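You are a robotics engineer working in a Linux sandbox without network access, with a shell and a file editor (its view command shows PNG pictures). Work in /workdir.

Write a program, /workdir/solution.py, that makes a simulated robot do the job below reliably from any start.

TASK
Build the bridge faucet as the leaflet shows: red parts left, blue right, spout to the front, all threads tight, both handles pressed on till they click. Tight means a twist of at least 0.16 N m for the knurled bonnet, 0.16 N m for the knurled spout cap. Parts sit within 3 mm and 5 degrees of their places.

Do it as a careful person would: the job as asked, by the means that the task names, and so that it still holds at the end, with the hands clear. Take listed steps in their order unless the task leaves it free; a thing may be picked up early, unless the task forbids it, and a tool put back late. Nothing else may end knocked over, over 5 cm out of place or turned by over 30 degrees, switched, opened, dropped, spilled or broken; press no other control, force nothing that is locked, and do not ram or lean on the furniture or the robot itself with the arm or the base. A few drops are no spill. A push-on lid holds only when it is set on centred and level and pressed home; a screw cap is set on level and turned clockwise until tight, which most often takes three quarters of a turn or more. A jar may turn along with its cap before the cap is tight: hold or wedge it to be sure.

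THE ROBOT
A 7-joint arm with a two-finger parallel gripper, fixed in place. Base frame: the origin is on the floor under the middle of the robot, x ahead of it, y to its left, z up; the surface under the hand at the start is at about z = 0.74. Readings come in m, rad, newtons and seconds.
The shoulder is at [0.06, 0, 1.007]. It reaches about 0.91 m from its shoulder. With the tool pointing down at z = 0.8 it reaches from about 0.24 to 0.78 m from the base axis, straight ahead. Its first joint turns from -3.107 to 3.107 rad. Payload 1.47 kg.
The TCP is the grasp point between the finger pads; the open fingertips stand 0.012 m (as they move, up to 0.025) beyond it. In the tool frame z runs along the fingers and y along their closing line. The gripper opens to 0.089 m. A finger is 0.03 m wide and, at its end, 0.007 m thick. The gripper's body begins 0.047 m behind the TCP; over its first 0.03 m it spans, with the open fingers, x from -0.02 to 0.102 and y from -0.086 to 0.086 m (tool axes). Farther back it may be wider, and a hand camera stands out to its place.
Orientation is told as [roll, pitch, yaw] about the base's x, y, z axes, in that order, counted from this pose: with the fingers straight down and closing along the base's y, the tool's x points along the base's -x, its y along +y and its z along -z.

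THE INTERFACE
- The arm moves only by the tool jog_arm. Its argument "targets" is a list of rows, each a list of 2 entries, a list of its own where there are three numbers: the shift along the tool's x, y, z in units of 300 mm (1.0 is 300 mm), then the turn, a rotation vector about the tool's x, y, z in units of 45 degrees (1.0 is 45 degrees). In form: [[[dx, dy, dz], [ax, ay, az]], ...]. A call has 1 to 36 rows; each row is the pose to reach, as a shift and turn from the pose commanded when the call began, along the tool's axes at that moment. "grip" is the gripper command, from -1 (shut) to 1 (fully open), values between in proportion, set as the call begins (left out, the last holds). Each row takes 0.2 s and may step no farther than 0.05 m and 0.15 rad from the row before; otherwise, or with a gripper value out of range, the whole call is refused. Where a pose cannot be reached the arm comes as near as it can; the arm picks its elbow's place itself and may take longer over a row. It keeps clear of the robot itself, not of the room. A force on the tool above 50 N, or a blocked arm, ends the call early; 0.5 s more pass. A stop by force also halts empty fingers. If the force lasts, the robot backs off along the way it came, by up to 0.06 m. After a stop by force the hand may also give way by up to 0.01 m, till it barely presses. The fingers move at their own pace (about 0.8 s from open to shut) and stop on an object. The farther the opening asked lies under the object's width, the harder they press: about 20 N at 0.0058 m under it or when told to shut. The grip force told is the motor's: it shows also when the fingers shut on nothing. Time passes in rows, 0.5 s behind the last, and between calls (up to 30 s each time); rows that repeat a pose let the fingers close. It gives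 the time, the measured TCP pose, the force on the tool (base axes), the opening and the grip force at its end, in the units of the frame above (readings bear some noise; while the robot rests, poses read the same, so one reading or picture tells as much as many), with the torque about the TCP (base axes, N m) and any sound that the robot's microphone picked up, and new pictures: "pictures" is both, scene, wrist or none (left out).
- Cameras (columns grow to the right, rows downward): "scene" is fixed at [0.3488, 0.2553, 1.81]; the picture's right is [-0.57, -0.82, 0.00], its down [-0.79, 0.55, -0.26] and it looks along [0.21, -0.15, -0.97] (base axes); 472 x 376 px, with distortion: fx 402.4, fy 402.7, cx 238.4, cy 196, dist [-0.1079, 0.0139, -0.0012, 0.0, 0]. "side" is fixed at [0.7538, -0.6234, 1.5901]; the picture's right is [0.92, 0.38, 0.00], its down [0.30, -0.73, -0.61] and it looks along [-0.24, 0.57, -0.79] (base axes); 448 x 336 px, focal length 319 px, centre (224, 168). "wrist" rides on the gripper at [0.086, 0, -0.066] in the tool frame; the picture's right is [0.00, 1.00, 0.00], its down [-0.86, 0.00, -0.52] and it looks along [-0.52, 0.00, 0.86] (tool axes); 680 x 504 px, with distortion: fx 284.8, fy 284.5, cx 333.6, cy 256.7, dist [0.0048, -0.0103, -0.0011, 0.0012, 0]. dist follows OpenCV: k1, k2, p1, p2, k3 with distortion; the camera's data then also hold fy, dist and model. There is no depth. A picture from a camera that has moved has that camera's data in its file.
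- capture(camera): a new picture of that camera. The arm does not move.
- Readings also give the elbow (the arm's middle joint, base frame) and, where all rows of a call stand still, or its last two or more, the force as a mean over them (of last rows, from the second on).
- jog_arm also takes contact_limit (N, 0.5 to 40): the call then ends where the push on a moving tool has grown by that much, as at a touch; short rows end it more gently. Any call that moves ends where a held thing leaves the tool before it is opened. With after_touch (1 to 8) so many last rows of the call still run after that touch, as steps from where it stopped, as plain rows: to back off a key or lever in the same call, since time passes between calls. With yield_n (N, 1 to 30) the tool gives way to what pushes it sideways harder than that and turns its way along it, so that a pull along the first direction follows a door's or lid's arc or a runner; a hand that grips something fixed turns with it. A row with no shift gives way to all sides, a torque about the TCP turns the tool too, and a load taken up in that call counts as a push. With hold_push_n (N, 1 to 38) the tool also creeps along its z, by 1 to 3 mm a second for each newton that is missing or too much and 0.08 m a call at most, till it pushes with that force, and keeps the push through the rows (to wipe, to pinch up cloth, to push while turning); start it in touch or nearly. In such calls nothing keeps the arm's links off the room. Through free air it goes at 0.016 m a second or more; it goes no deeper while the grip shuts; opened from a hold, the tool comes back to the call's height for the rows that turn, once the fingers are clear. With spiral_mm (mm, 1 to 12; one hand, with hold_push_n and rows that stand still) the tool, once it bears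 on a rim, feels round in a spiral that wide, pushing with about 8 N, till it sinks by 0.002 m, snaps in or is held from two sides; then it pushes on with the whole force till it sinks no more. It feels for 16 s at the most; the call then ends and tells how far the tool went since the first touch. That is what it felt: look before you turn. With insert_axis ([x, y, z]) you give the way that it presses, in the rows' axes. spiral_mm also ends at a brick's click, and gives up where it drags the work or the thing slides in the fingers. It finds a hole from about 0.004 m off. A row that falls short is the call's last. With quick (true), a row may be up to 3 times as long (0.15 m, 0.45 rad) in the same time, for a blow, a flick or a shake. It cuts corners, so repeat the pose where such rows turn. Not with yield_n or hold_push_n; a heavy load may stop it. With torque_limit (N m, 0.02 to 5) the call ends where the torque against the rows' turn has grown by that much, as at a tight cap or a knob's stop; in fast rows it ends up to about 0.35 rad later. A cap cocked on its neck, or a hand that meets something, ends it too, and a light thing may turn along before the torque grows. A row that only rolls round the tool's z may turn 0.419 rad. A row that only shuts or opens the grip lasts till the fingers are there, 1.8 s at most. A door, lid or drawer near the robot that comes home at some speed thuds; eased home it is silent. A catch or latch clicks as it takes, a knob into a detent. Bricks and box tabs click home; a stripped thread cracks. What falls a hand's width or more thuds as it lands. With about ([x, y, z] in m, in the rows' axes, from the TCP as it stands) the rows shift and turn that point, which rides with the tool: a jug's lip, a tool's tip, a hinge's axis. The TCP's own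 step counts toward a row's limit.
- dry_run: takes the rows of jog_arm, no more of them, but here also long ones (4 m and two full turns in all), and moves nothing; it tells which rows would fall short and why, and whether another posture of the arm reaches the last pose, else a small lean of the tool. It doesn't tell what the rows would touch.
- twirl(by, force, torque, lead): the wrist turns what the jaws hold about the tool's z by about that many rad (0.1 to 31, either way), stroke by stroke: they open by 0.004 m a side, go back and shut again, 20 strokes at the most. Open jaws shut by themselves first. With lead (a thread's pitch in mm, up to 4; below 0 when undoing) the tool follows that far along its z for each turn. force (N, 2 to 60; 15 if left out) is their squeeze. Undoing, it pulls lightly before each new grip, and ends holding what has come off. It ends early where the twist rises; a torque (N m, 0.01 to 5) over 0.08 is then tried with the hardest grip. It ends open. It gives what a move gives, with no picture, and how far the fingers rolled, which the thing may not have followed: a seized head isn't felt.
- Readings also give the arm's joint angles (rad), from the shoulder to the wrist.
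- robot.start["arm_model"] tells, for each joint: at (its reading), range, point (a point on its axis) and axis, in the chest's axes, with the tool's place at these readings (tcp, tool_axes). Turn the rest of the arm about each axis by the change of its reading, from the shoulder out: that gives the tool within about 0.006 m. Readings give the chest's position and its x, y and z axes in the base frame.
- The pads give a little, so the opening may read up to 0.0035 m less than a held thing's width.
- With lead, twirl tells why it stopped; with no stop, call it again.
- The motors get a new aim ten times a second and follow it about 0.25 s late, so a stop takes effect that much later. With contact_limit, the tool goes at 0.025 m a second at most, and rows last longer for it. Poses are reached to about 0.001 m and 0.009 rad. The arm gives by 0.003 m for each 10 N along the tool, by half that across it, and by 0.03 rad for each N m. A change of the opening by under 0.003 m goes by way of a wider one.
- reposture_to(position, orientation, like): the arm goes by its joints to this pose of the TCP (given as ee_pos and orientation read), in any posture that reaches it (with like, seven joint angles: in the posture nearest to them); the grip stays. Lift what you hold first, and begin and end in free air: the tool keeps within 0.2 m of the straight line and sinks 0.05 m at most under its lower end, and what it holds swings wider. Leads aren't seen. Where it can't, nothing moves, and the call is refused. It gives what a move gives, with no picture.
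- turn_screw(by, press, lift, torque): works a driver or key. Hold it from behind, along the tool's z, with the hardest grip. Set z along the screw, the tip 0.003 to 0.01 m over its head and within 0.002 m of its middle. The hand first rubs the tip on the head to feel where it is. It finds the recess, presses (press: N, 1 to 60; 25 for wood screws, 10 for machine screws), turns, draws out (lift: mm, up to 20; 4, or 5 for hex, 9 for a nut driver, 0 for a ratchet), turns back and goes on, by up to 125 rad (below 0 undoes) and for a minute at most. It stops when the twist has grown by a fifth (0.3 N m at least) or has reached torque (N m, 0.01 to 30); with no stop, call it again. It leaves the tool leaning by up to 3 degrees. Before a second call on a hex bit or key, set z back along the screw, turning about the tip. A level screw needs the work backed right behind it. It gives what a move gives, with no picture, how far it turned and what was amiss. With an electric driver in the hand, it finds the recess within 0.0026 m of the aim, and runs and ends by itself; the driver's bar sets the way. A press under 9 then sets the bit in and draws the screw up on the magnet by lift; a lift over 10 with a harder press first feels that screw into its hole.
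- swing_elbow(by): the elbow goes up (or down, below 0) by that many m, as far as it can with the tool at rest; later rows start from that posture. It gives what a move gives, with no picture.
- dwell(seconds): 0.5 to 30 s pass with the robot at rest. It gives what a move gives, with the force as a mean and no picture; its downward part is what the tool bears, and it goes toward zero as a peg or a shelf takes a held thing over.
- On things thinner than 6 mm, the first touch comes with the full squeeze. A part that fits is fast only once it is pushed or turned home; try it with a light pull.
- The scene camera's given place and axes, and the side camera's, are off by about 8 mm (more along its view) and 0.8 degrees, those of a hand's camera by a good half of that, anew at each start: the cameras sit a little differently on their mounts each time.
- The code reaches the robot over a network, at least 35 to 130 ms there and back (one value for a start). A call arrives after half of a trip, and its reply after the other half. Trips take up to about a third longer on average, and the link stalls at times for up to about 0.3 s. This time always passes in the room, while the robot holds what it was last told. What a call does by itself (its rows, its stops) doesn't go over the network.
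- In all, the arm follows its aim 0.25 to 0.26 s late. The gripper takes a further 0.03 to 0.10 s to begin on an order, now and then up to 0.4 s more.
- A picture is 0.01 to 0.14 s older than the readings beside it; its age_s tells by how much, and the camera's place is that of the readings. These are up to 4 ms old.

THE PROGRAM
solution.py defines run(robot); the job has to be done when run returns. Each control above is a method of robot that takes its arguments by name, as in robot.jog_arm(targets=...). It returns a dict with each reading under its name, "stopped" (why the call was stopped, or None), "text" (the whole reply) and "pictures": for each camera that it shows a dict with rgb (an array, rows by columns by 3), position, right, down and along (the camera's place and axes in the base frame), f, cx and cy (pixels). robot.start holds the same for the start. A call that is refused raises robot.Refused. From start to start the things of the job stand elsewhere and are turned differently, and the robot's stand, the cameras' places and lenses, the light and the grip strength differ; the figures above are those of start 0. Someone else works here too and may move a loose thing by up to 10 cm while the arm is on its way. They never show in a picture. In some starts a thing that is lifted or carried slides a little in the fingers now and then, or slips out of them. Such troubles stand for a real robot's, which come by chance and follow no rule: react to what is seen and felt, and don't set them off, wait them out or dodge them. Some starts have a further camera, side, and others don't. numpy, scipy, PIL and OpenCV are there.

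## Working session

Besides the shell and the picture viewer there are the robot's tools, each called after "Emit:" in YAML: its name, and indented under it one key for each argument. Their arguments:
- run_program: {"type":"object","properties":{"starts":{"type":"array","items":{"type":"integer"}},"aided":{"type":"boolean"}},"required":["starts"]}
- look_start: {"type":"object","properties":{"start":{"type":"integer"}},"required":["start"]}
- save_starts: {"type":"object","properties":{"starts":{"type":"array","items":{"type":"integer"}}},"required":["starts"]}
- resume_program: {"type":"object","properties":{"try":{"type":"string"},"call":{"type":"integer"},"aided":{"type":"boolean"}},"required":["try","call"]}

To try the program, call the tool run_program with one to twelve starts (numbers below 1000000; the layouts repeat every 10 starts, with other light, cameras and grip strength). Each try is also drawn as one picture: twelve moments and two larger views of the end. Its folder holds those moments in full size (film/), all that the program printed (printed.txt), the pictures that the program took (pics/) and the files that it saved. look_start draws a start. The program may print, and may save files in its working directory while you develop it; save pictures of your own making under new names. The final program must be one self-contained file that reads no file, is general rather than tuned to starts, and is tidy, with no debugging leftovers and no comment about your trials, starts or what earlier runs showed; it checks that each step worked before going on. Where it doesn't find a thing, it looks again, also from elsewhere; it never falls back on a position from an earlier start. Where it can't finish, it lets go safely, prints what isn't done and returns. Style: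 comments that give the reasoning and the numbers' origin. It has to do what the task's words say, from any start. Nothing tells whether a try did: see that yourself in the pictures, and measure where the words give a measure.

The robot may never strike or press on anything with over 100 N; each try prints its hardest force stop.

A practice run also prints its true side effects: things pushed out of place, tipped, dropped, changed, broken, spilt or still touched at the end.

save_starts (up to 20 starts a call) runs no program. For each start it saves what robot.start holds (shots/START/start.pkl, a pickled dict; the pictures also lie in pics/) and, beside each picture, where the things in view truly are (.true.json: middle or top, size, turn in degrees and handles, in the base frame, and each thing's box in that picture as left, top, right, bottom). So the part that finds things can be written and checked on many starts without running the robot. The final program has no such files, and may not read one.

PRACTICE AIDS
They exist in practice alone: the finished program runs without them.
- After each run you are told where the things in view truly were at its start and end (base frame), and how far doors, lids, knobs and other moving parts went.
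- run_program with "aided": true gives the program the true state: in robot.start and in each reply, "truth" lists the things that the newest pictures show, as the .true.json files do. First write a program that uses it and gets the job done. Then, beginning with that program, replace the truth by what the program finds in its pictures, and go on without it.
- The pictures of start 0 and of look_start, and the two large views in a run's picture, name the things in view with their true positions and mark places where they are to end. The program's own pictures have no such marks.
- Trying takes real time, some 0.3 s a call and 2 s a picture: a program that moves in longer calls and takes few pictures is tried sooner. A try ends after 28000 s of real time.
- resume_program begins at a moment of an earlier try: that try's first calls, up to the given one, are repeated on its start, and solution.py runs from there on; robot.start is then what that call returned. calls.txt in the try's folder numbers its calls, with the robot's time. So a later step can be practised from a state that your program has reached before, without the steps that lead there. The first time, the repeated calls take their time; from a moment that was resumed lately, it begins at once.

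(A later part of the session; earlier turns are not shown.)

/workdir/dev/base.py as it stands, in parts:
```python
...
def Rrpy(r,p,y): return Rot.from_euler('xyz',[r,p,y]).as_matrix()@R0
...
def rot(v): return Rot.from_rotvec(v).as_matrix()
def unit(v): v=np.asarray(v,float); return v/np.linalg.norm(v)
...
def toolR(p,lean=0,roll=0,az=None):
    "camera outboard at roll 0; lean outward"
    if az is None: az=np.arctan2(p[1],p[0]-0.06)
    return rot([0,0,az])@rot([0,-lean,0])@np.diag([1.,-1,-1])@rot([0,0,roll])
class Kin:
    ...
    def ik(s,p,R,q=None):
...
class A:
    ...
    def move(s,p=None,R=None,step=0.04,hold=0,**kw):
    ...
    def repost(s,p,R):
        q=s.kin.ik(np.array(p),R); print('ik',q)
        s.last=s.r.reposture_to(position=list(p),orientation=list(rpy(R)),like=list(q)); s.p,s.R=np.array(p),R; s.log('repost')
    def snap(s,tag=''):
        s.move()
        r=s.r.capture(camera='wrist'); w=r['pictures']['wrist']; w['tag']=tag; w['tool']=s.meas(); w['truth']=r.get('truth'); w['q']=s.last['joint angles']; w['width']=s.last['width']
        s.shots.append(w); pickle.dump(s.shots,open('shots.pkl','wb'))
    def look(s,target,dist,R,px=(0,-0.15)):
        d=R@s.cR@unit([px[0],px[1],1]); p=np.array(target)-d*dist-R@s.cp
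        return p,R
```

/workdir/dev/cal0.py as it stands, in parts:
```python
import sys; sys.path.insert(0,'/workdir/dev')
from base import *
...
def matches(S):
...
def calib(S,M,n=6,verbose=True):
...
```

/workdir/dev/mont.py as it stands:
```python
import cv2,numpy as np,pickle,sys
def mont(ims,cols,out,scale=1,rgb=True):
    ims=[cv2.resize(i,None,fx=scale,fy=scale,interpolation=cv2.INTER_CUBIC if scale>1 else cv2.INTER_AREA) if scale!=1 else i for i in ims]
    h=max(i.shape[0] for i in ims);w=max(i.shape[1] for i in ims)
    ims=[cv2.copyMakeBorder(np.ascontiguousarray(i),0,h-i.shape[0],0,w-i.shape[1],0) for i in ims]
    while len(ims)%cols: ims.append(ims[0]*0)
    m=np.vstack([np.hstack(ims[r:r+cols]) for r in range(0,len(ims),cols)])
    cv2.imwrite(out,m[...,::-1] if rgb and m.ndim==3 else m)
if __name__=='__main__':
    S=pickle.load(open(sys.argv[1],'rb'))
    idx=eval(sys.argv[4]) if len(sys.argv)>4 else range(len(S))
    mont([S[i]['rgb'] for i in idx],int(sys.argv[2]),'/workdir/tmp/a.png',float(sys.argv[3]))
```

View /workdir/tmp/a.png

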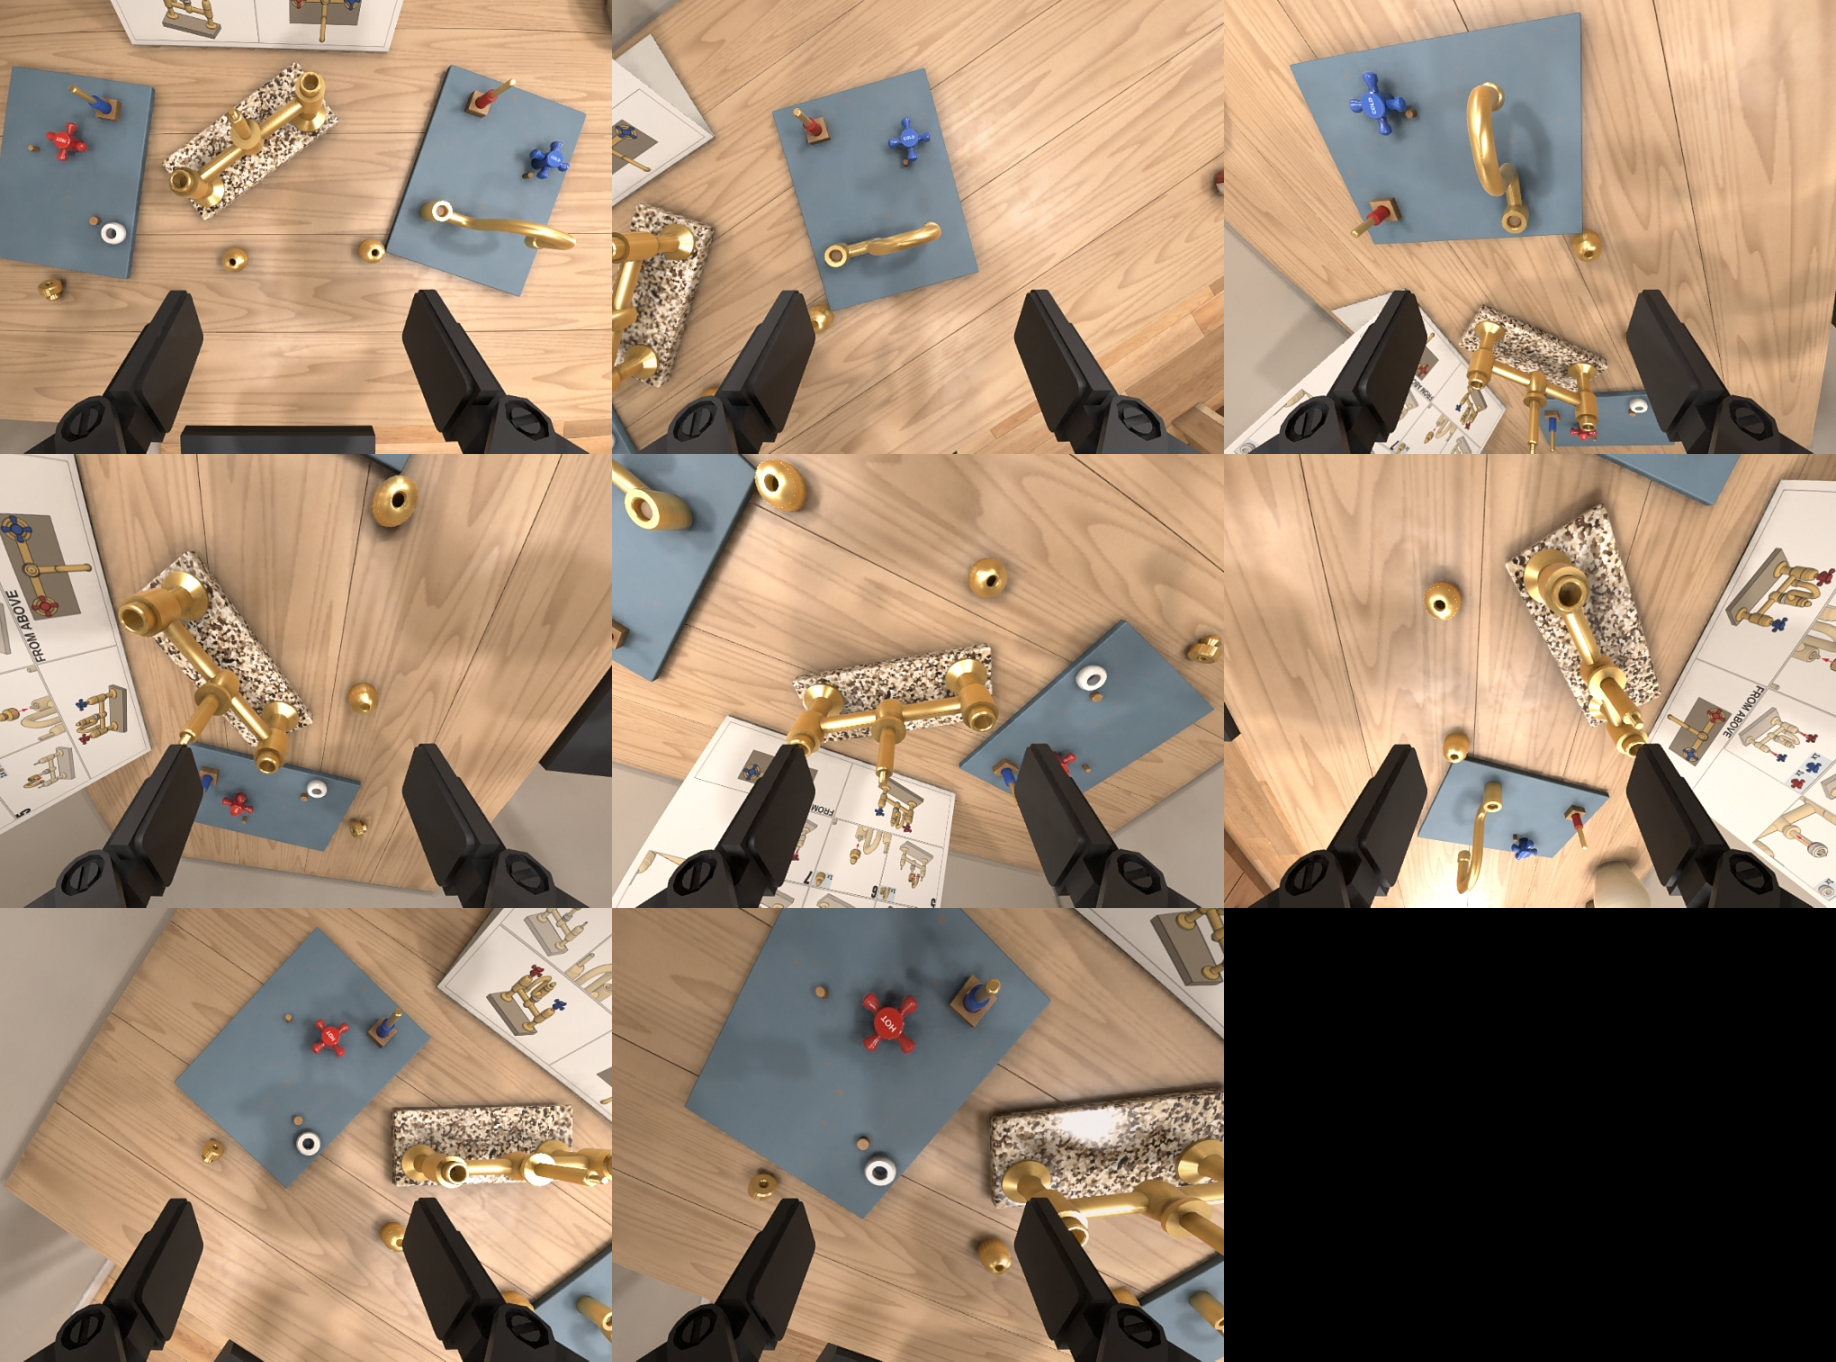

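```bash
cd /workdir && python3 - <<'EOF'
import sys; sys.path.insert(0,'/workdir/dev')
from cal0 import *
S=pickle.load(open('runs/003_start0/shots.pkl','rb'));M=matches(S)
cp=np.mean([s['tool'][1].T@(s['position']-s['tool'][0]) for s in S],0)
cR=Rot.from_matrix([s['tool'][1].T@np.array([s['right'],s['down'],s['along']]).T for s in S]).mean().as_matrix()
print(cp,cR)
for s in S:
    p,R=s['tool']; s['position']=p+R@cp; s['right'],s['down'],s['along']=(R@cR).T
calib(S,M,6)
for i in range(20):
    d=pickle.load(open(f'shots/{i}/start.pkl','rb')); w=d['pictures']['wrist']; R=Rrpy(*d['orientation']);p=np.array(d['ee_pos'])
    print(i,(R.T@(w['position']-p)).round(4),(R.T@w['along']).round(3),(R.T@w['right']).round(3),w['f'],w['cx'],w['cy'],w['dist'], (np.array(d['arm_model']['tcp'])+d['chest position']-p).round(4))
EOF
cat > solution.py <<'EOF'
import sys; sys.path.insert(0,'/workdir/dev')
from base import *
def run(robot):
    a=A(robot)
    p=np.array([0.45,0,1.1]); a.repost(p,toolR(p))
    for p,lean,roll in [((0.5,0,1.08),0.5,0),((0.5,-0.3,1.05),0.5,0),((0.5,-0.25,1.0),0.1,1.5),((0.55,0,1.0),0.1,1.5),((0.55,0.05,1.0),0,2.8),((0.55,0.1,1.0),0.1,-1.5),((0.5,0.3,1.05),0.5,0),((0.6,0.3,0.95),0.2,0)]:
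        a.move(p,toolR(p,lean,0)) if roll==-1.5 else None
        a.move(p,toolR(p,lean,roll)); a.snap('cal')
    def views(tag,t,L):
        t=np.array(t)
        for dist,lean,daz,roll,px in L:
            az=np.arctan2(t[1],t[0]-0.06)+daz
            p,R=a.look(t,dist,toolR(t,lean,roll,az),(0,px))
            if a.kin.ik(p,R) is None: print('skip',tag,dist,lean); continue
            a.move([*a.p[:2],max(a.p[2],0.97)])
            a.move([*p[:2],max(p[2],0.97)],R)
            a.move(p,R); a.snap(tag)
    views('hot',[0.667,0.366,0.769],[(0.15,0.55,0,0,-0.0),(0.15,0,0,0,0.3),(0.15,1.1,0.3,0,-0.1),(0.15,0,0,1.0,0.3)])
    views('bluecart',[0.722,0.308,0.791],[(0.16,1.2,0.1,0,-0.2),(0.16,0.9,-0.3,0,-0.1),(0.18,0.3,0,0,0.2)])
    views('collar',[0.524,0.306,0.761],[(0.13,0.55,0,0,-0.0),(0.135,0,0,0,0.3),(0.14,0,0,-1.3,0.3)])
    views('cap',[0.423,0.422,0.752],[(0.13,0.55,0,0,-0.0),(0.14,0,0,0,0.3),(0.14,0,0,-1.3,0.3),(0.14,0,0,1.3,0.3),(0.14,0,0,2.6,0.3),(0.14,1.0,0,0,-0.1)])
    views('bonnet',[0.478,0.11,0.757],[(0.13,0.55,0,0,-0.0),(0.15,-0.2,0,0,0.3),(0.15,0,0,-1.3,0.3),(0.15,0,0,1.3,0.3),(0.14,1.0,0,0,-0.1)])
    views('body',[0.688,0.096,0.86],[(0.25,1.3,0.5,0,-0.3),(0.2,0.55,0.3,0,0),(0.25,1.2,-0.2,0,-0.3)])
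    views('postL',[0.629,0.177,0.85],[(0.14,1.3,0.4,0,-0.3),(0.14,0.55,0.3,0,0),(0.15,0,0,-0.6,0.3)])
    views('riser',[0.688,0.096,0.89],[(0.14,1.3,0.4,0,-0.3),(0.16,0.55,0.3,0,0)])
    views('spout',[0.536,-0.272,0.82],[(0.2,1.2,0.2,0,-0.3),(0.22,0.55,0.2,0,0),(0.26,-0.3,0.2,0,0.3),(0.22,0,0,-1.3,0.1)])
    a.move([*a.p[:2],1.0])
EOF
```

```text
[ 0.08653085 -0.0003739  -0.06591792] [[-7.63093883e-04 -8.55972291e-01 -5.17021136e-01]
 [ 9.99999179e-01 -1.18534810e-03  4.86502113e-04]
 [-1.02928235e-03 -5.17020341e-01  8.55972493e-01]]
6 2365 rms 0.236 [ 0.12 -0.97  3.19  2.8  -0.04  0.95] [0.07 0.14 0.18 0.26 0.16 0.11]
 table 548 0.7386364206940085 [2.22810206e-04 9.23229919e-04 7.38928870e-01]
0 [ 0.0856  0.0008 -0.066 ] [-0.516 -0.002  0.856] [-0.001  1.     0.001] 284.8 333.6 256.7 [ 0.0048 -0.0103 -0.0011  0.0012  0.    ] [ 0.      0.     -0.0002]
1 [ 0.0859  0.0011 -0.066 ] [-0.518  0.     0.855] [0. 1. 0.] 284.8 333.6 256.7 [ 0.0048 -0.0103 -0.0011  0.0012  0.    ] [ 0.     -0.     -0.0001]
2 [ 0.0865  0.0009 -0.0665] [-0.518  0.001  0.855] [ 0.     1.    -0.001] 284.8 333.6 256.7 [ 0.0048 -0.0103 -0.0011  0.0012  0.    ] [-0.0001 -0.0002 -0.0001]
3 [ 0.0863  0.0014 -0.066 ] [-0.517  0.001  0.856] [0.002 1.    0.   ] 284.8 333.6 256.7 [ 0.0048 -0.0103 -0.0011  0.0012  0.    ] [-0.0002  0.      0.0002]
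4 [ 0.0862  0.0011 -0.0659] [-0.516 -0.     0.856] [0.    1.    0.001] 284.8 333.6 256.7 [ 0.0048 -0.0103 -0.0011  0.0012  0.    ] [ 0.0001 -0.0003 -0.0001]
5 [ 0.0867 -0.0008 -0.0645] [-0.517  0.002  0.856] [ 0.002  1.    -0.001] 284.8 333.6 256.7 [ 0.0048 -0.0103 -0.0011  0.0012  0.    ] [-0.0004 -0.0002 -0.0001]
6 [ 0.0865 -0.0013 -0.066 ] [-0.517  0.     0.856] [-0.  1. -0.] 284.8 333.6 256.7 [ 0.0048 -0.0103 -0.0011  0.0012  0.    ] [ 0.0001  0.     -0.0001]
7 [ 0.0866 -0.0013 -0.0659] [-0.518  0.002  0.855] [ 0.001  1.    -0.002] 284.8 333.6 256.7 [ 0.0048 -0.0103 -0.0011  0.0012  0.    ] [-0.0004  0.     -0.0002]
8 [ 0.0859 -0.0012 -0.0659] [-0.516 -0.002  0.856] [0.    1.    0.002] 284.8 333.6 256.7 [ 0.0048 -0.0103 -0.0011  0.0012  0.    ] [-0.0001  0.0003  0.0001]
9 [ 0.0859  0.0009 -0.0662] [-0.518  0.     0.856] [0.001 1.    0.   ] 284.8 333.6 256.7 [ 0.0048 -0.0103 -0.0011  0.0012  0.    ] [ 0.0001 -0.0002 -0.    ]
10 [ 0.0863  0.001  -0.0659] [-0.516  0.001  0.857] [-0.     1.    -0.002] 284.8 333.6 256.7 [ 0.0048 -0.0103 -0.0011  0.0012  0.    ] [ 0.0001  0.     -0.0003]
11 [ 0.0877 -0.0001 -0.0661] [-0.517  0.     0.856] [0.002 1.    0.   ] 284.8 333.6 256.7 [ 0.0048 -0.0103 -0.0011  0.0012  0.    ] [-0.0003  0.     -0.0001]
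12 [ 0.085   0.0001 -0.0661] [-0.519 -0.001  0.855] [0.    1.    0.001] 284.8 333.6 256.7 [ 0.0048 -0.0103 -0.0011  0.0012  0.    ] [ 0.0001 -0.0001  0.0001]
13 [ 0.0867 -0.0011 -0.0659] [-0.518 -0.001  0.855] [-0.     1.     0.001] 284.8 333.6 256.7 [ 0.0048 -0.0103 -0.0011  0.0012  0.    ] [-0.0002  0.0002 -0.0001]
14 [ 0.0874  0.001  -0.0658] [-0.516  0.002  0.856] [ 0.001  1.    -0.002] 284.8 333.6 256.7 [ 0.0048 -0.0103 -0.0011  0.0012  0.    ] [-0.0003 -0.0001 -0.0001]
15 [ 0.0871  0.0006 -0.066 ] [-0.517 -0.     0.856] [0.001 1.    0.001] 284.8 333.6 256.7 [ 0.0048 -0.0103 -0.0011  0.0012  0.    ] [-0.0002 -0.0003 -0.0003]
16 [ 0.0873  0.0009 -0.0661] [-0.517 -0.001  0.856] [-0.001  1.     0.001] 284.8 333.6 256.7 [ 0.0048 -0.0103 -0.0011  0.0012  0.    ] [ 0.     -0.0001 -0.    ]
17 [ 0.0876  0.0002 -0.0661] [-0.516 -0.001  0.857] [-0.     1.     0.001] 284.8 333.6 256.7 [ 0.0048 -0.0103 -0.0011  0.0012  0.    ] [-0.0001 -0.0003  0.    ]
18 [ 0.086   0.0004 -0.0662] [-0.518 -0.001  0.856] [-0.002  1.    -0.   ] 284.8 333.6 256.7 [ 0.0048 -0.0103 -0.0011  0.0012  0.    ] [-0.0002 -0.0001 -0.    ]
19 [ 0.0854  0.0009 -0.0661] [-0.516 -0.002  0.856] [-0.002  1.     0.001] 284.8 333.6 256.7 [ 0.0048 -0.0103 -0.0011  0.0012  0.    ] [0.     0.0001 0.0003]
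```

Emit:
run_program:
  starts: [0]
  aided: true

```text
start 0: the program ran to its end; ended at 236 s after 182 calls; force stops 3, the hardest at 68 N; side effects: none; picture: runs/004_start0/film.png
truly, at the start (base frame, m): faucet body on its granite slab middle [0.67, 0.083, 0.829], turned 126.0 degrees; red cartridge middle [0.728, -0.282, 0.791], turned -109.0 degrees; blue cartridge middle [0.722, 0.308, 0.791], turned -99.0 degrees; porcelain collar middle [0.524, 0.306, 0.761], turned -34.0 degrees; swan neck spout middle [0.536, -0.272, 0.815], turned -19.0 degrees; knurled bonnet middle [0.478, 0.11, 0.757], turned 77.0 degrees; hot handle middle [0.667, 0.366, 0.769], turned 70.0 degrees; knurled bonnet middle [0.493, -0.116, 0.757], turned -78.0 degrees; cold handle middle [0.636, -0.386, 0.769], turned -114.0 degrees; knurled spout cap middle [0.423, 0.422, 0.752], turned 73.0 degrees; spout board middle [0.604, -0.303, 0.764], turned -109.0 degrees
truly, at the end (base frame, m): faucet body on its granite slab middle [0.67, 0.083, 0.829], turned 126.0 degrees; red cartridge middle [0.728, -0.282, 0.791], turned -109.0 degrees; blue cartridge middle [0.722, 0.308, 0.791], turned -99.0 degrees; porcelain collar middle [0.524, 0.306, 0.761], turned -34.0 degrees; swan neck spout middle [0.536, -0.272, 0.815], turned -19.0 degrees; knurled bonnet middle [0.478, 0.11, 0.757], turned 77.0 degrees; hot handle middle [0.667, 0.366, 0.769], turned 70.0 degrees; knurled bonnet middle [0.493, -0.116, 0.757], turned -78.0 degrees; cold handle middle [0.636, -0.386, 0.769], turned -114.0 degrees; knurled spout cap middle [0.423, 0.422, 0.752], turned 73.0 degrees; spout board middle [0.604, -0.303, 0.764], turned -109.0 degrees
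rr [ 0.4  1.1 -1.5] [-1. -1. -3.] F [-0.1, -0.1, 0.4] [-0.04, 0.0, -0.02] w 0.0887 0.0 q [ 0.39 -0.4  -1.3   3.03 -0.47 -0.81 -0.26] None {'hardest press of base, trunk or arm so far': '36 N', 'stops so far': '4, the hardest at 68 N'}
move 227.1 [ 0.4986 -0.2593  0.9718] err [ 0.6 -0.3  1.8] [ 1. -3. -2.] F [-0.3, -0.6, 0.6] [0.04, -0.02, -0.01] w 0.0887 0.0 q [ 0.3  -0.24 -0.86  2.43 -0.12  0.34 -0.17] None {'hardest press of base, trunk or arm so far': '36 N', 'stops so far': '4, the hardest at 68 N'}
move 228.0 [ 0.4969 -0.26    0.9401] err [-1.1 -1.   1.1] [ 1. -3. -2.] F [-0.7, -0.1, -0.1] [0.0, 0.01, 0.01] w 0.0887 0.0 q [ 0.39 -0.18 -0.96  2.47 -0.    0.24 -0.27] None {'hardest press of base, trunk or arm so far': '36 N', 'stops so far': '4, the hardest at 68 N'}
move 228.8 [ 0.4971 -0.2595  0.9402] err [-0.9 -0.5  1.2] [-2. -5. -3.] F [-0.3, -0.6, 0.3] [0.0, -0.02, 0.0] w 0.0887 0.1 q [ 0.39 -0.18 -0.96  2.47 -0.01  0.24 -0.26] None {'mean force': [-0.11, 0.17, 0.0], 'hardest press of base, trunk or arm so far': '36 N', 'stops so far': '4, the hardest at 68 N'}
skip spout 0.26 -0.3
move 229.8 [ 0.498  -0.2569  0.9703] err [-0.   2.1  0.3] [-2. -5. -1.] F [0.0, 0.2, 0.6] [0.05, 0.03, 0.0] w 0.0887 0.0 q [ 0.29 -0.24 -0.85  2.44 -0.12  0.33 -0.16] None {'hardest press of base, trunk or arm so far': '36 N', 'stops so far': '4, the hardest at 68 N'}
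move 232.4 [ 0.5681 -0.2398  0.9714] err [-0.4 -0.6  1.4] [-5. -2.  1.] F [-0.2, 0.5, -0.4] [-0.02, 0.03, 0.01] w 0.0887 0.0 q [ 0.31  0.45 -0.93  1.63  0.37  1.25 -1.47] None {'hardest press of base, trunk or arm so far': '36 N', 'stops so far': '4, the hardest at 68 N'}
move 233.4 [ 0.5684 -0.2405  0.9315] err [-0.1 -1.3  1.3] [-5. -2. -0.] F [-0.1, 1.0, 0.1] [-0.04, 0.01, 0.01] w 0.0887 0.0 q [ 0.3   0.48 -0.89  1.7   0.4   1.15 -1.49] None {'hardest press of base, trunk or arm so far': '36 N', 'stops so far': '4, the hardest at 68 N'}
move 234.2 [ 0.5683 -0.2409  0.9318] err [-0.2 -1.7  1.6] [-6. -4. -0.] F [0.0, -0.6, 0.0] [0.0, 0.0, -0.01] w 0.0887 0.2 q [ 0.3   0.48 -0.89  1.7   0.4   1.15 -1.49] None {'mean force': [-0.13, 0.45, -0.11], 'hardest press of base, trunk or arm so far': '36 N', 'stops so far': '4, the hardest at 68 N'}
move 235.5 [ 0.5691 -0.2398  1.0005] err [ 0.6 -0.6  0.5] [-5. -2. -2.] F [-0.5, 1.3, -0.3] [-0.01, -0.06, 0.0] w 0.0887 0.1 q [ 0.31  0.44 -0.94  1.56  0.36  1.32 -1.45] None {'hardest press of base, trunk or arm so far': '36 N', 'stops so far': '4, the hardest at 68 N'}
```

```bash
cd /workdir && grep -v "None {" runs/004_start0/printed.txt | cut -c1-600; python3 - <<'EOF'
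import sys; sys.path.insert(0,'/workdir/dev')
from cal0 import *
from mont import mont
S=pickle.load(open('runs/004_start0/shots.pkl','rb'));print([(i,s['tag']) for i,s in enumerate(S)])
M=matches(S)
for n in (6,7,9,11):calib(S,M,n)
mont([s['rgb'][80:420,170:510] for s in S[8:]],6,'tmp/a.png')
EOF
```

```text
ik [ 2.78575778e-04 -2.93662437e-01  3.01066197e-05  1.96062130e+00
 -4.57671773e-05  1.47454060e+00  4.25034107e-04]
skip hot 0.15 0
move 60.4 [0.6627 0.2667 0.8397] err [18.6  4.2 47.4] [-15. -98.  90.] F [0.1, 0.4, 1.4] [0.0, 0.04, -0.05] w 0.0889 0.0 q [ 0.56  0.92 -0.34  2.02 -0.35 -1.13  0.28] stopped in row 5: the force on the tool passed its limit at 50 N (the readings are from after the stop); the commanded pose is now the measured one {'stops so far': '1, the hardest at 50 N', 'stopped in row 5': 'the force on the tool passed its limit at 50 N (the readings are from after the stop); the commanded pose is now the measured one'}
move 151.1 [0.5116 0.1176 0.8066] err [ 2.9 -1.1 20.6] [11. -7.  3.] F [-0.7, 0.0, 0.6] [0.02, -0.08, 0.01] w 0.0889 0.1 q [ 0.7   1.04 -0.9   1.33 -2.4  -1.33  2.64] stopped in row 5: the force on the tool passed its limit at 50 N (the readings are from after the stop); the commanded pose is now the measured one {'stops so far': '2, the hardest at 50 N', 'stopped in row 5': 'the force on the tool passed its limit at 50 N (the readings are from after the stop); the commanded pose is now the measured one'}
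move 195.3 [0.5391 0.1682 0.8722] err [-27.9  42.8  52.6] [ -10. -101.  503.] F [-0.2, -1.4, 1.5] [-0.15, 0.0, -0.09] w 0.0895 1.0 q [ 2.01 -1.4  -2.01  1.94 -2.65 -0.46  0.86] stopped in row 4: the force on the tool passed its limit at 68 N (the readings are from after the stop); the commanded pose is now the measured one {'stops so far': '3, the hardest at 68 N', 'stopped in row 4': 'the force on the tool passed its limit at 68 N (the readings are from after the stop); the commanded pose is now the measured one'}
move 211.1 [0.5445 0.031  0.9181] err [-74.5 -23.2  58.5] [ 371. -365. -272.] F [0.6, -0.1, 0.3] [-0.03, -0.03, 0.02] w 0.0887 0.0 q [ 2.21 -1.21 -2.39  2.54 -0.81 -1.57 -0.61] stopped in row 3: the arm was blocked (forearm on something outside); the commanded pose is now the measured one {'the forearm leant on something, up to 46 N': '', 'hardest press of base, trunk or arm so far': '36 N', 'stops so far': '4, the hardest at 68 N', 'stopped in row 3': 'the arm was blocked (forearm on something outside); the commanded pose is now the measured one'}
skip spout 0.26 -0.3
[(0, 'cal'), (1, 'cal'), (2, 'cal'), (3, 'cal'), (4, 'cal'), (5, 'cal'), (6, 'cal'), (7, 'cal'), (8, 'hot'), (9, 'hot'), (10, 'hot'), (11, 'bluecart'), (12, 'bluecart'), (13, 'bluecart'), (14, 'collar'), (15, 'collar'), (16, 'collar'), (17, 'cap'), (18, 'cap'), (19, 'cap'), (20, 'cap'), (21, 'cap'), (22, 'cap'), (23, 'bonnet'), (24, 'bonnet'), (25, 'bonnet'), (26, 'bonnet'), (27, 'bonnet'), (28, 'body'), (29, 'body'), (30, 'body'), (31, 'postL'), (32, 'postL'), (33, 'postL'), (34, 'riser'), (35, 'riser'), (36, 'spout'), (37, 'spout'), (38, 'spout')]
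6 19530 rms 0.223 [-0.48 -1.44  2.16  1.25  0.6   2.63] [0.02 0.02 0.02 0.05 0.05 0.03]
 table 4250 0.7398033661854548 [-5.39623077e-04 -3.97519144e-04  7.39971380e-01]
7 19528 rms 0.223 [-0.48 -1.45  2.33  1.22  0.61  2.62  0.64] [0.02 0.02 0.04 0.05 0.05 0.03 0.13]
 table 4247 0.7398099287571862 [-5.80718308e-04 -4.01229902e-04  7.39971882e-01]
9 19511 rms 0.216 [-0.82 -1.6   2.23  1.92 -0.17  2.55  0.48  2.02  1.23] [0.02 0.02 0.04 0.09 0.06 0.03 0.13 0.09 0.11]
 table 4247 0.7398604641748359 [-5.86660982e-04 -2.47297885e-04  7.39971731e-01]
11 19512 rms 0.215 [-0.84 -1.6   2.25  2.03 -0.18  2.55  0.52  2.07  1.36  0.24 -0.22] [0.02 0.02 0.04 0.09 0.06 0.03 0.14 0.09 0.12 0.08 0.07]
 table 4246 0.7398885951329923 [-5.70746109e-04 -2.88413334e-04  7.39999170e-01]
```

View /workdir/tmp/a.png

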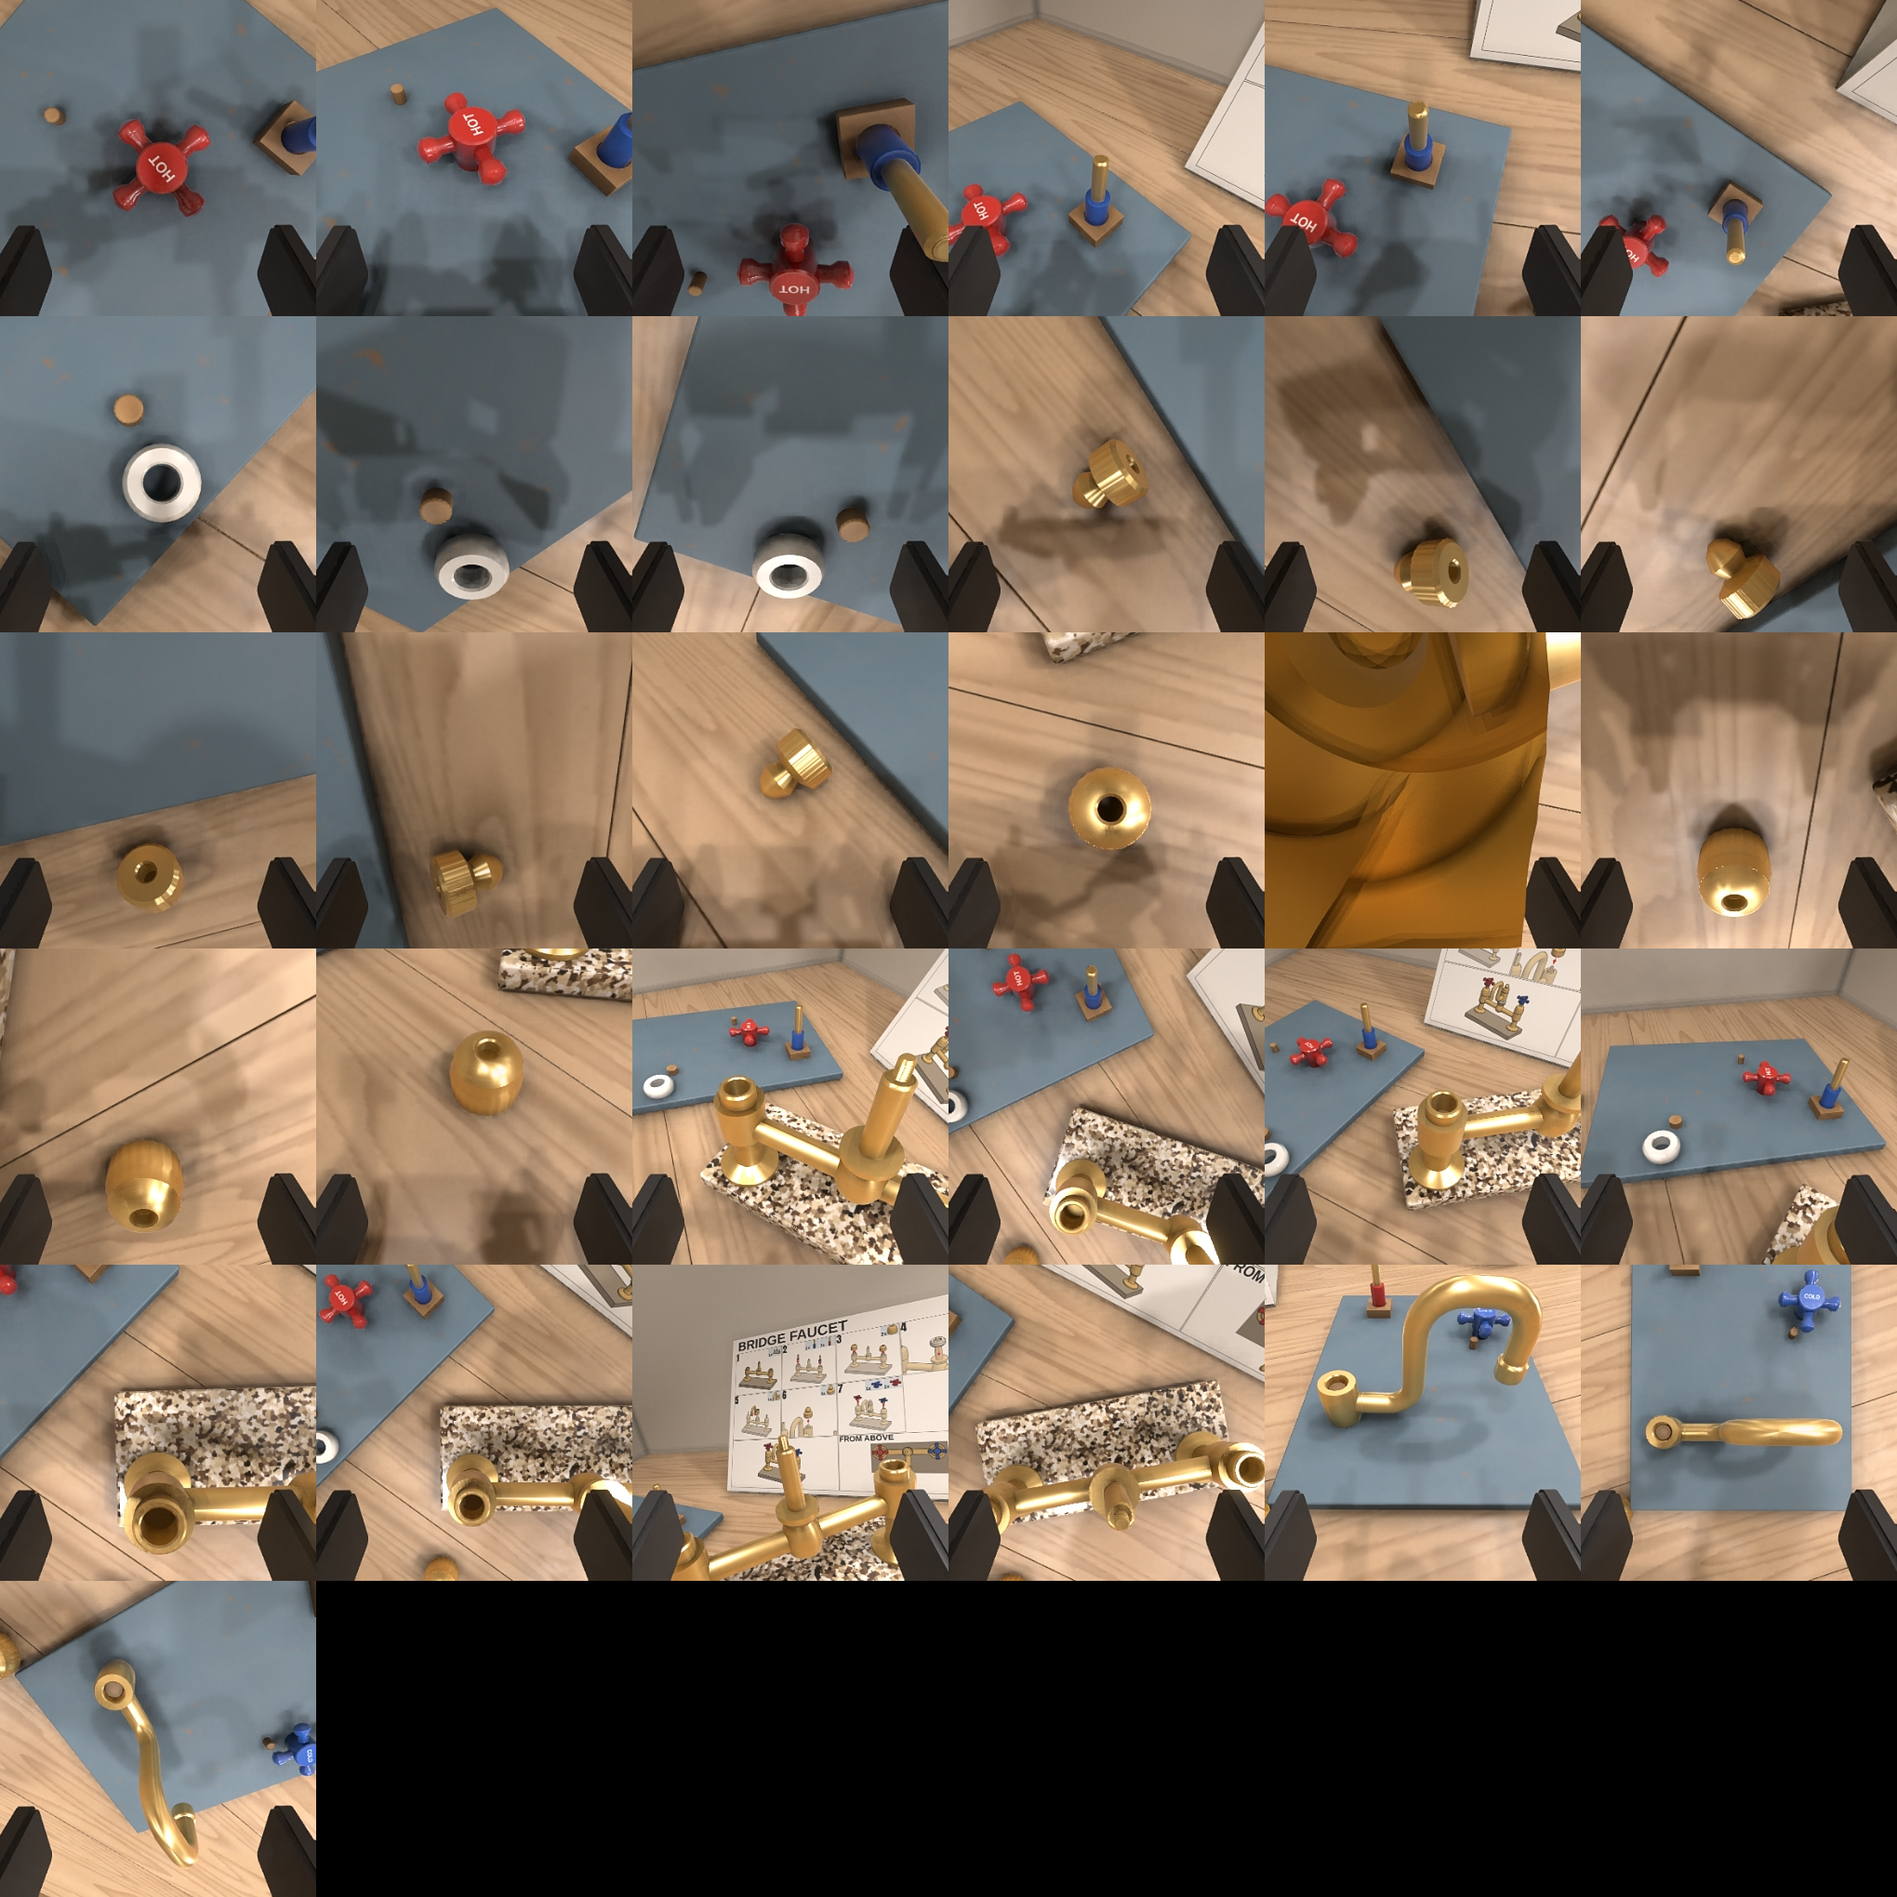

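```bash
cd /workdir
cat > dev/meas.py <<'EOF'
import sys; sys.path.insert(0,'/workdir/dev')
from cal0 import *
from mont import mont
class V:
    def __init__(s,w,x):
        R=np.array([w['right'],w['down'],w['along']]).T
        s.R=Rot.from_matrix(R).as_matrix()@rot(x[3:6]); s.p=w['position']+R@x[:3]
        s.K=np.array([[w['f'],0,w['cx']-.5],[0,w['fy'],w['cy']-.5],[0,0,1]]); s.d=w['dist']; s.rgb=w['rgb']; s.w=w
    def proj(s,X):
        X=np.asarray(X,float);c=(X-s.p)@s.R;x,y=c[...,0]/c[...,2],c[...,1]/c[...,2];r=x*x+y*y;k1,k2,p1,p2,k3=s.d
        g=1+r*(k1+r*(k2+r*k3))
        return np.stack([(x*g+2*p1*x*y+p2*(r+2*x*x))*s.K[0,0]+s.K[0,2],(y*g+p1*(r+2*y*y)+2*p2*x*y)*s.K[1,1]+s.K[1,2]],-1)
def load(path):
    S=pickle.load(open(path,'rb'))
    if not os.path.exists(path+'.cal.npy'):
        M=matches(S);M[:,2:]+=.5;np.save(path+'.cal.npy',calib(S,M,6))
    x=np.load(path+'.cal.npy');return [V(w,x) for w in S]
def plane(v,o,ex,ey,xr,yr,ppm=6,grid=10,curves=()):
    "resample on plane; mm ranges; ey is up"
    xs=np.arange(xr[0],xr[1],1/ppm);ys=np.arange(yr[1],yr[0],-1/ppm)
    ex,ey,o=np.array(ex,float),np.array(ey,float),np.array(o,float)
    u=v.proj(o+1e-3*(xs[None,:,None]*ex+ys[:,None,None]*ey)).astype(np.float32)
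    im=cv2.remap(v.rgb,u,None,cv2.INTER_CUBIC);g=im.copy()
    for x in range(-(-xr[0]//grid)*grid,xr[1],grid):
        c=int((x-xr[0])*ppm);g[:,c]=(0,255,255);cv2.putText(im,str(x),(c+2,12),0,.4,(0,0,0));cv2.putText(g,str(x),(c+2,12),0,.4,(0,0,0))
    for y in range(yr[1]//grid*grid,yr[0],-grid):
        c=int((yr[1]-y)*ppm);g[c]=(0,255,255);cv2.putText(im,str(y),(2,c-2),0,.4,(0,0,0));cv2.putText(g,str(y),(2,c-2),0,.4,(0,0,0))
    im=cv2.addWeighted(im,.75,g,.25,0)
    n=np.cross(ex,ey)
    for C in curves:
        d=C-v.p;X=v.p+d*(((o-v.p)@n)/(d@n))[:,None]-o
        pts=np.c_[(X@ex*1e3-xr[0])*ppm,(yr[1]-X@ey*1e3)*ppm]
        for q in pts: cv2.circle(im,tuple((q*16).astype(int)),10,(0,0,255) ,-1,cv2.LINE_AA,4)
    return im
def rings(o,R,prof,n=40):
    a=np.linspace(0,2*np.pi,n,endpoint=False)
    return [np.array(o)+1e-3*np.c_[r*np.cos(a),r*np.sin(a),z+0*a]@R.T for r,z in prof]
def facing(v,c,half,ppm,curves=()):
    n=unit(np.array(c)-v.p);ex=unit(v.R[:,0]-n*(n@v.R[:,0]));ey=np.cross(ex,n)
    return plane(v,c,ex,ey,(-half,half),(-half,half),ppm,1000,curves)
EOF
python3 - <<'EOF'
import sys; sys.path.insert(0,'/workdir/dev')
from meas import *
W=load('runs/004_start0/shots.pkl')
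a=np.radians(126);ex=np.array([np.cos(a),np.sin(a),0]);ey=np.array([-np.sin(a),np.cos(a),0]);ez=np.array([0,0,1.])
o=np.array([0.67,0.083,0.74])
i1=plane(W[35],o+ez*.02,ex,ey,(-150,150),(-70,70),3)
i2=plane(W[29],o+ez*.115,ex,ey,(-150,150),(-70,70),3)
i3=plane(W[34],o+ey*.028,-ex,ez,(-150,150),(0,190),3)
i4=plane(W[28],o+ey*.028,-ex,ez,(-150,150),(0,190),3)
a=np.radians(-19);ex=np.array([np.cos(a),np.sin(a),0]);ey=np.array([-np.sin(a),np.cos(a),0])
i5=plane(W[36],[0.536,-0.272,.754],-ey,ez,(-110,110),(-15,140),4)
i6=plane(W[37],[0.536,-0.272,.80],-ey,ex,(-110,110),(-50,50),4)
mont([i1,i2,i3,i4,i5,i6],2,'tmp/a.png')
EOF
```

```text
6 19516 rms 0.216 [-0.76 -1.63  2.1   2.31 -0.14  2.59] [0.02 0.02 0.01 0.05 0.04 0.03]
 table 4247 0.7398648539334136 [-4.01159345e-04 -3.14489596e-04  7.39982006e-01]
```

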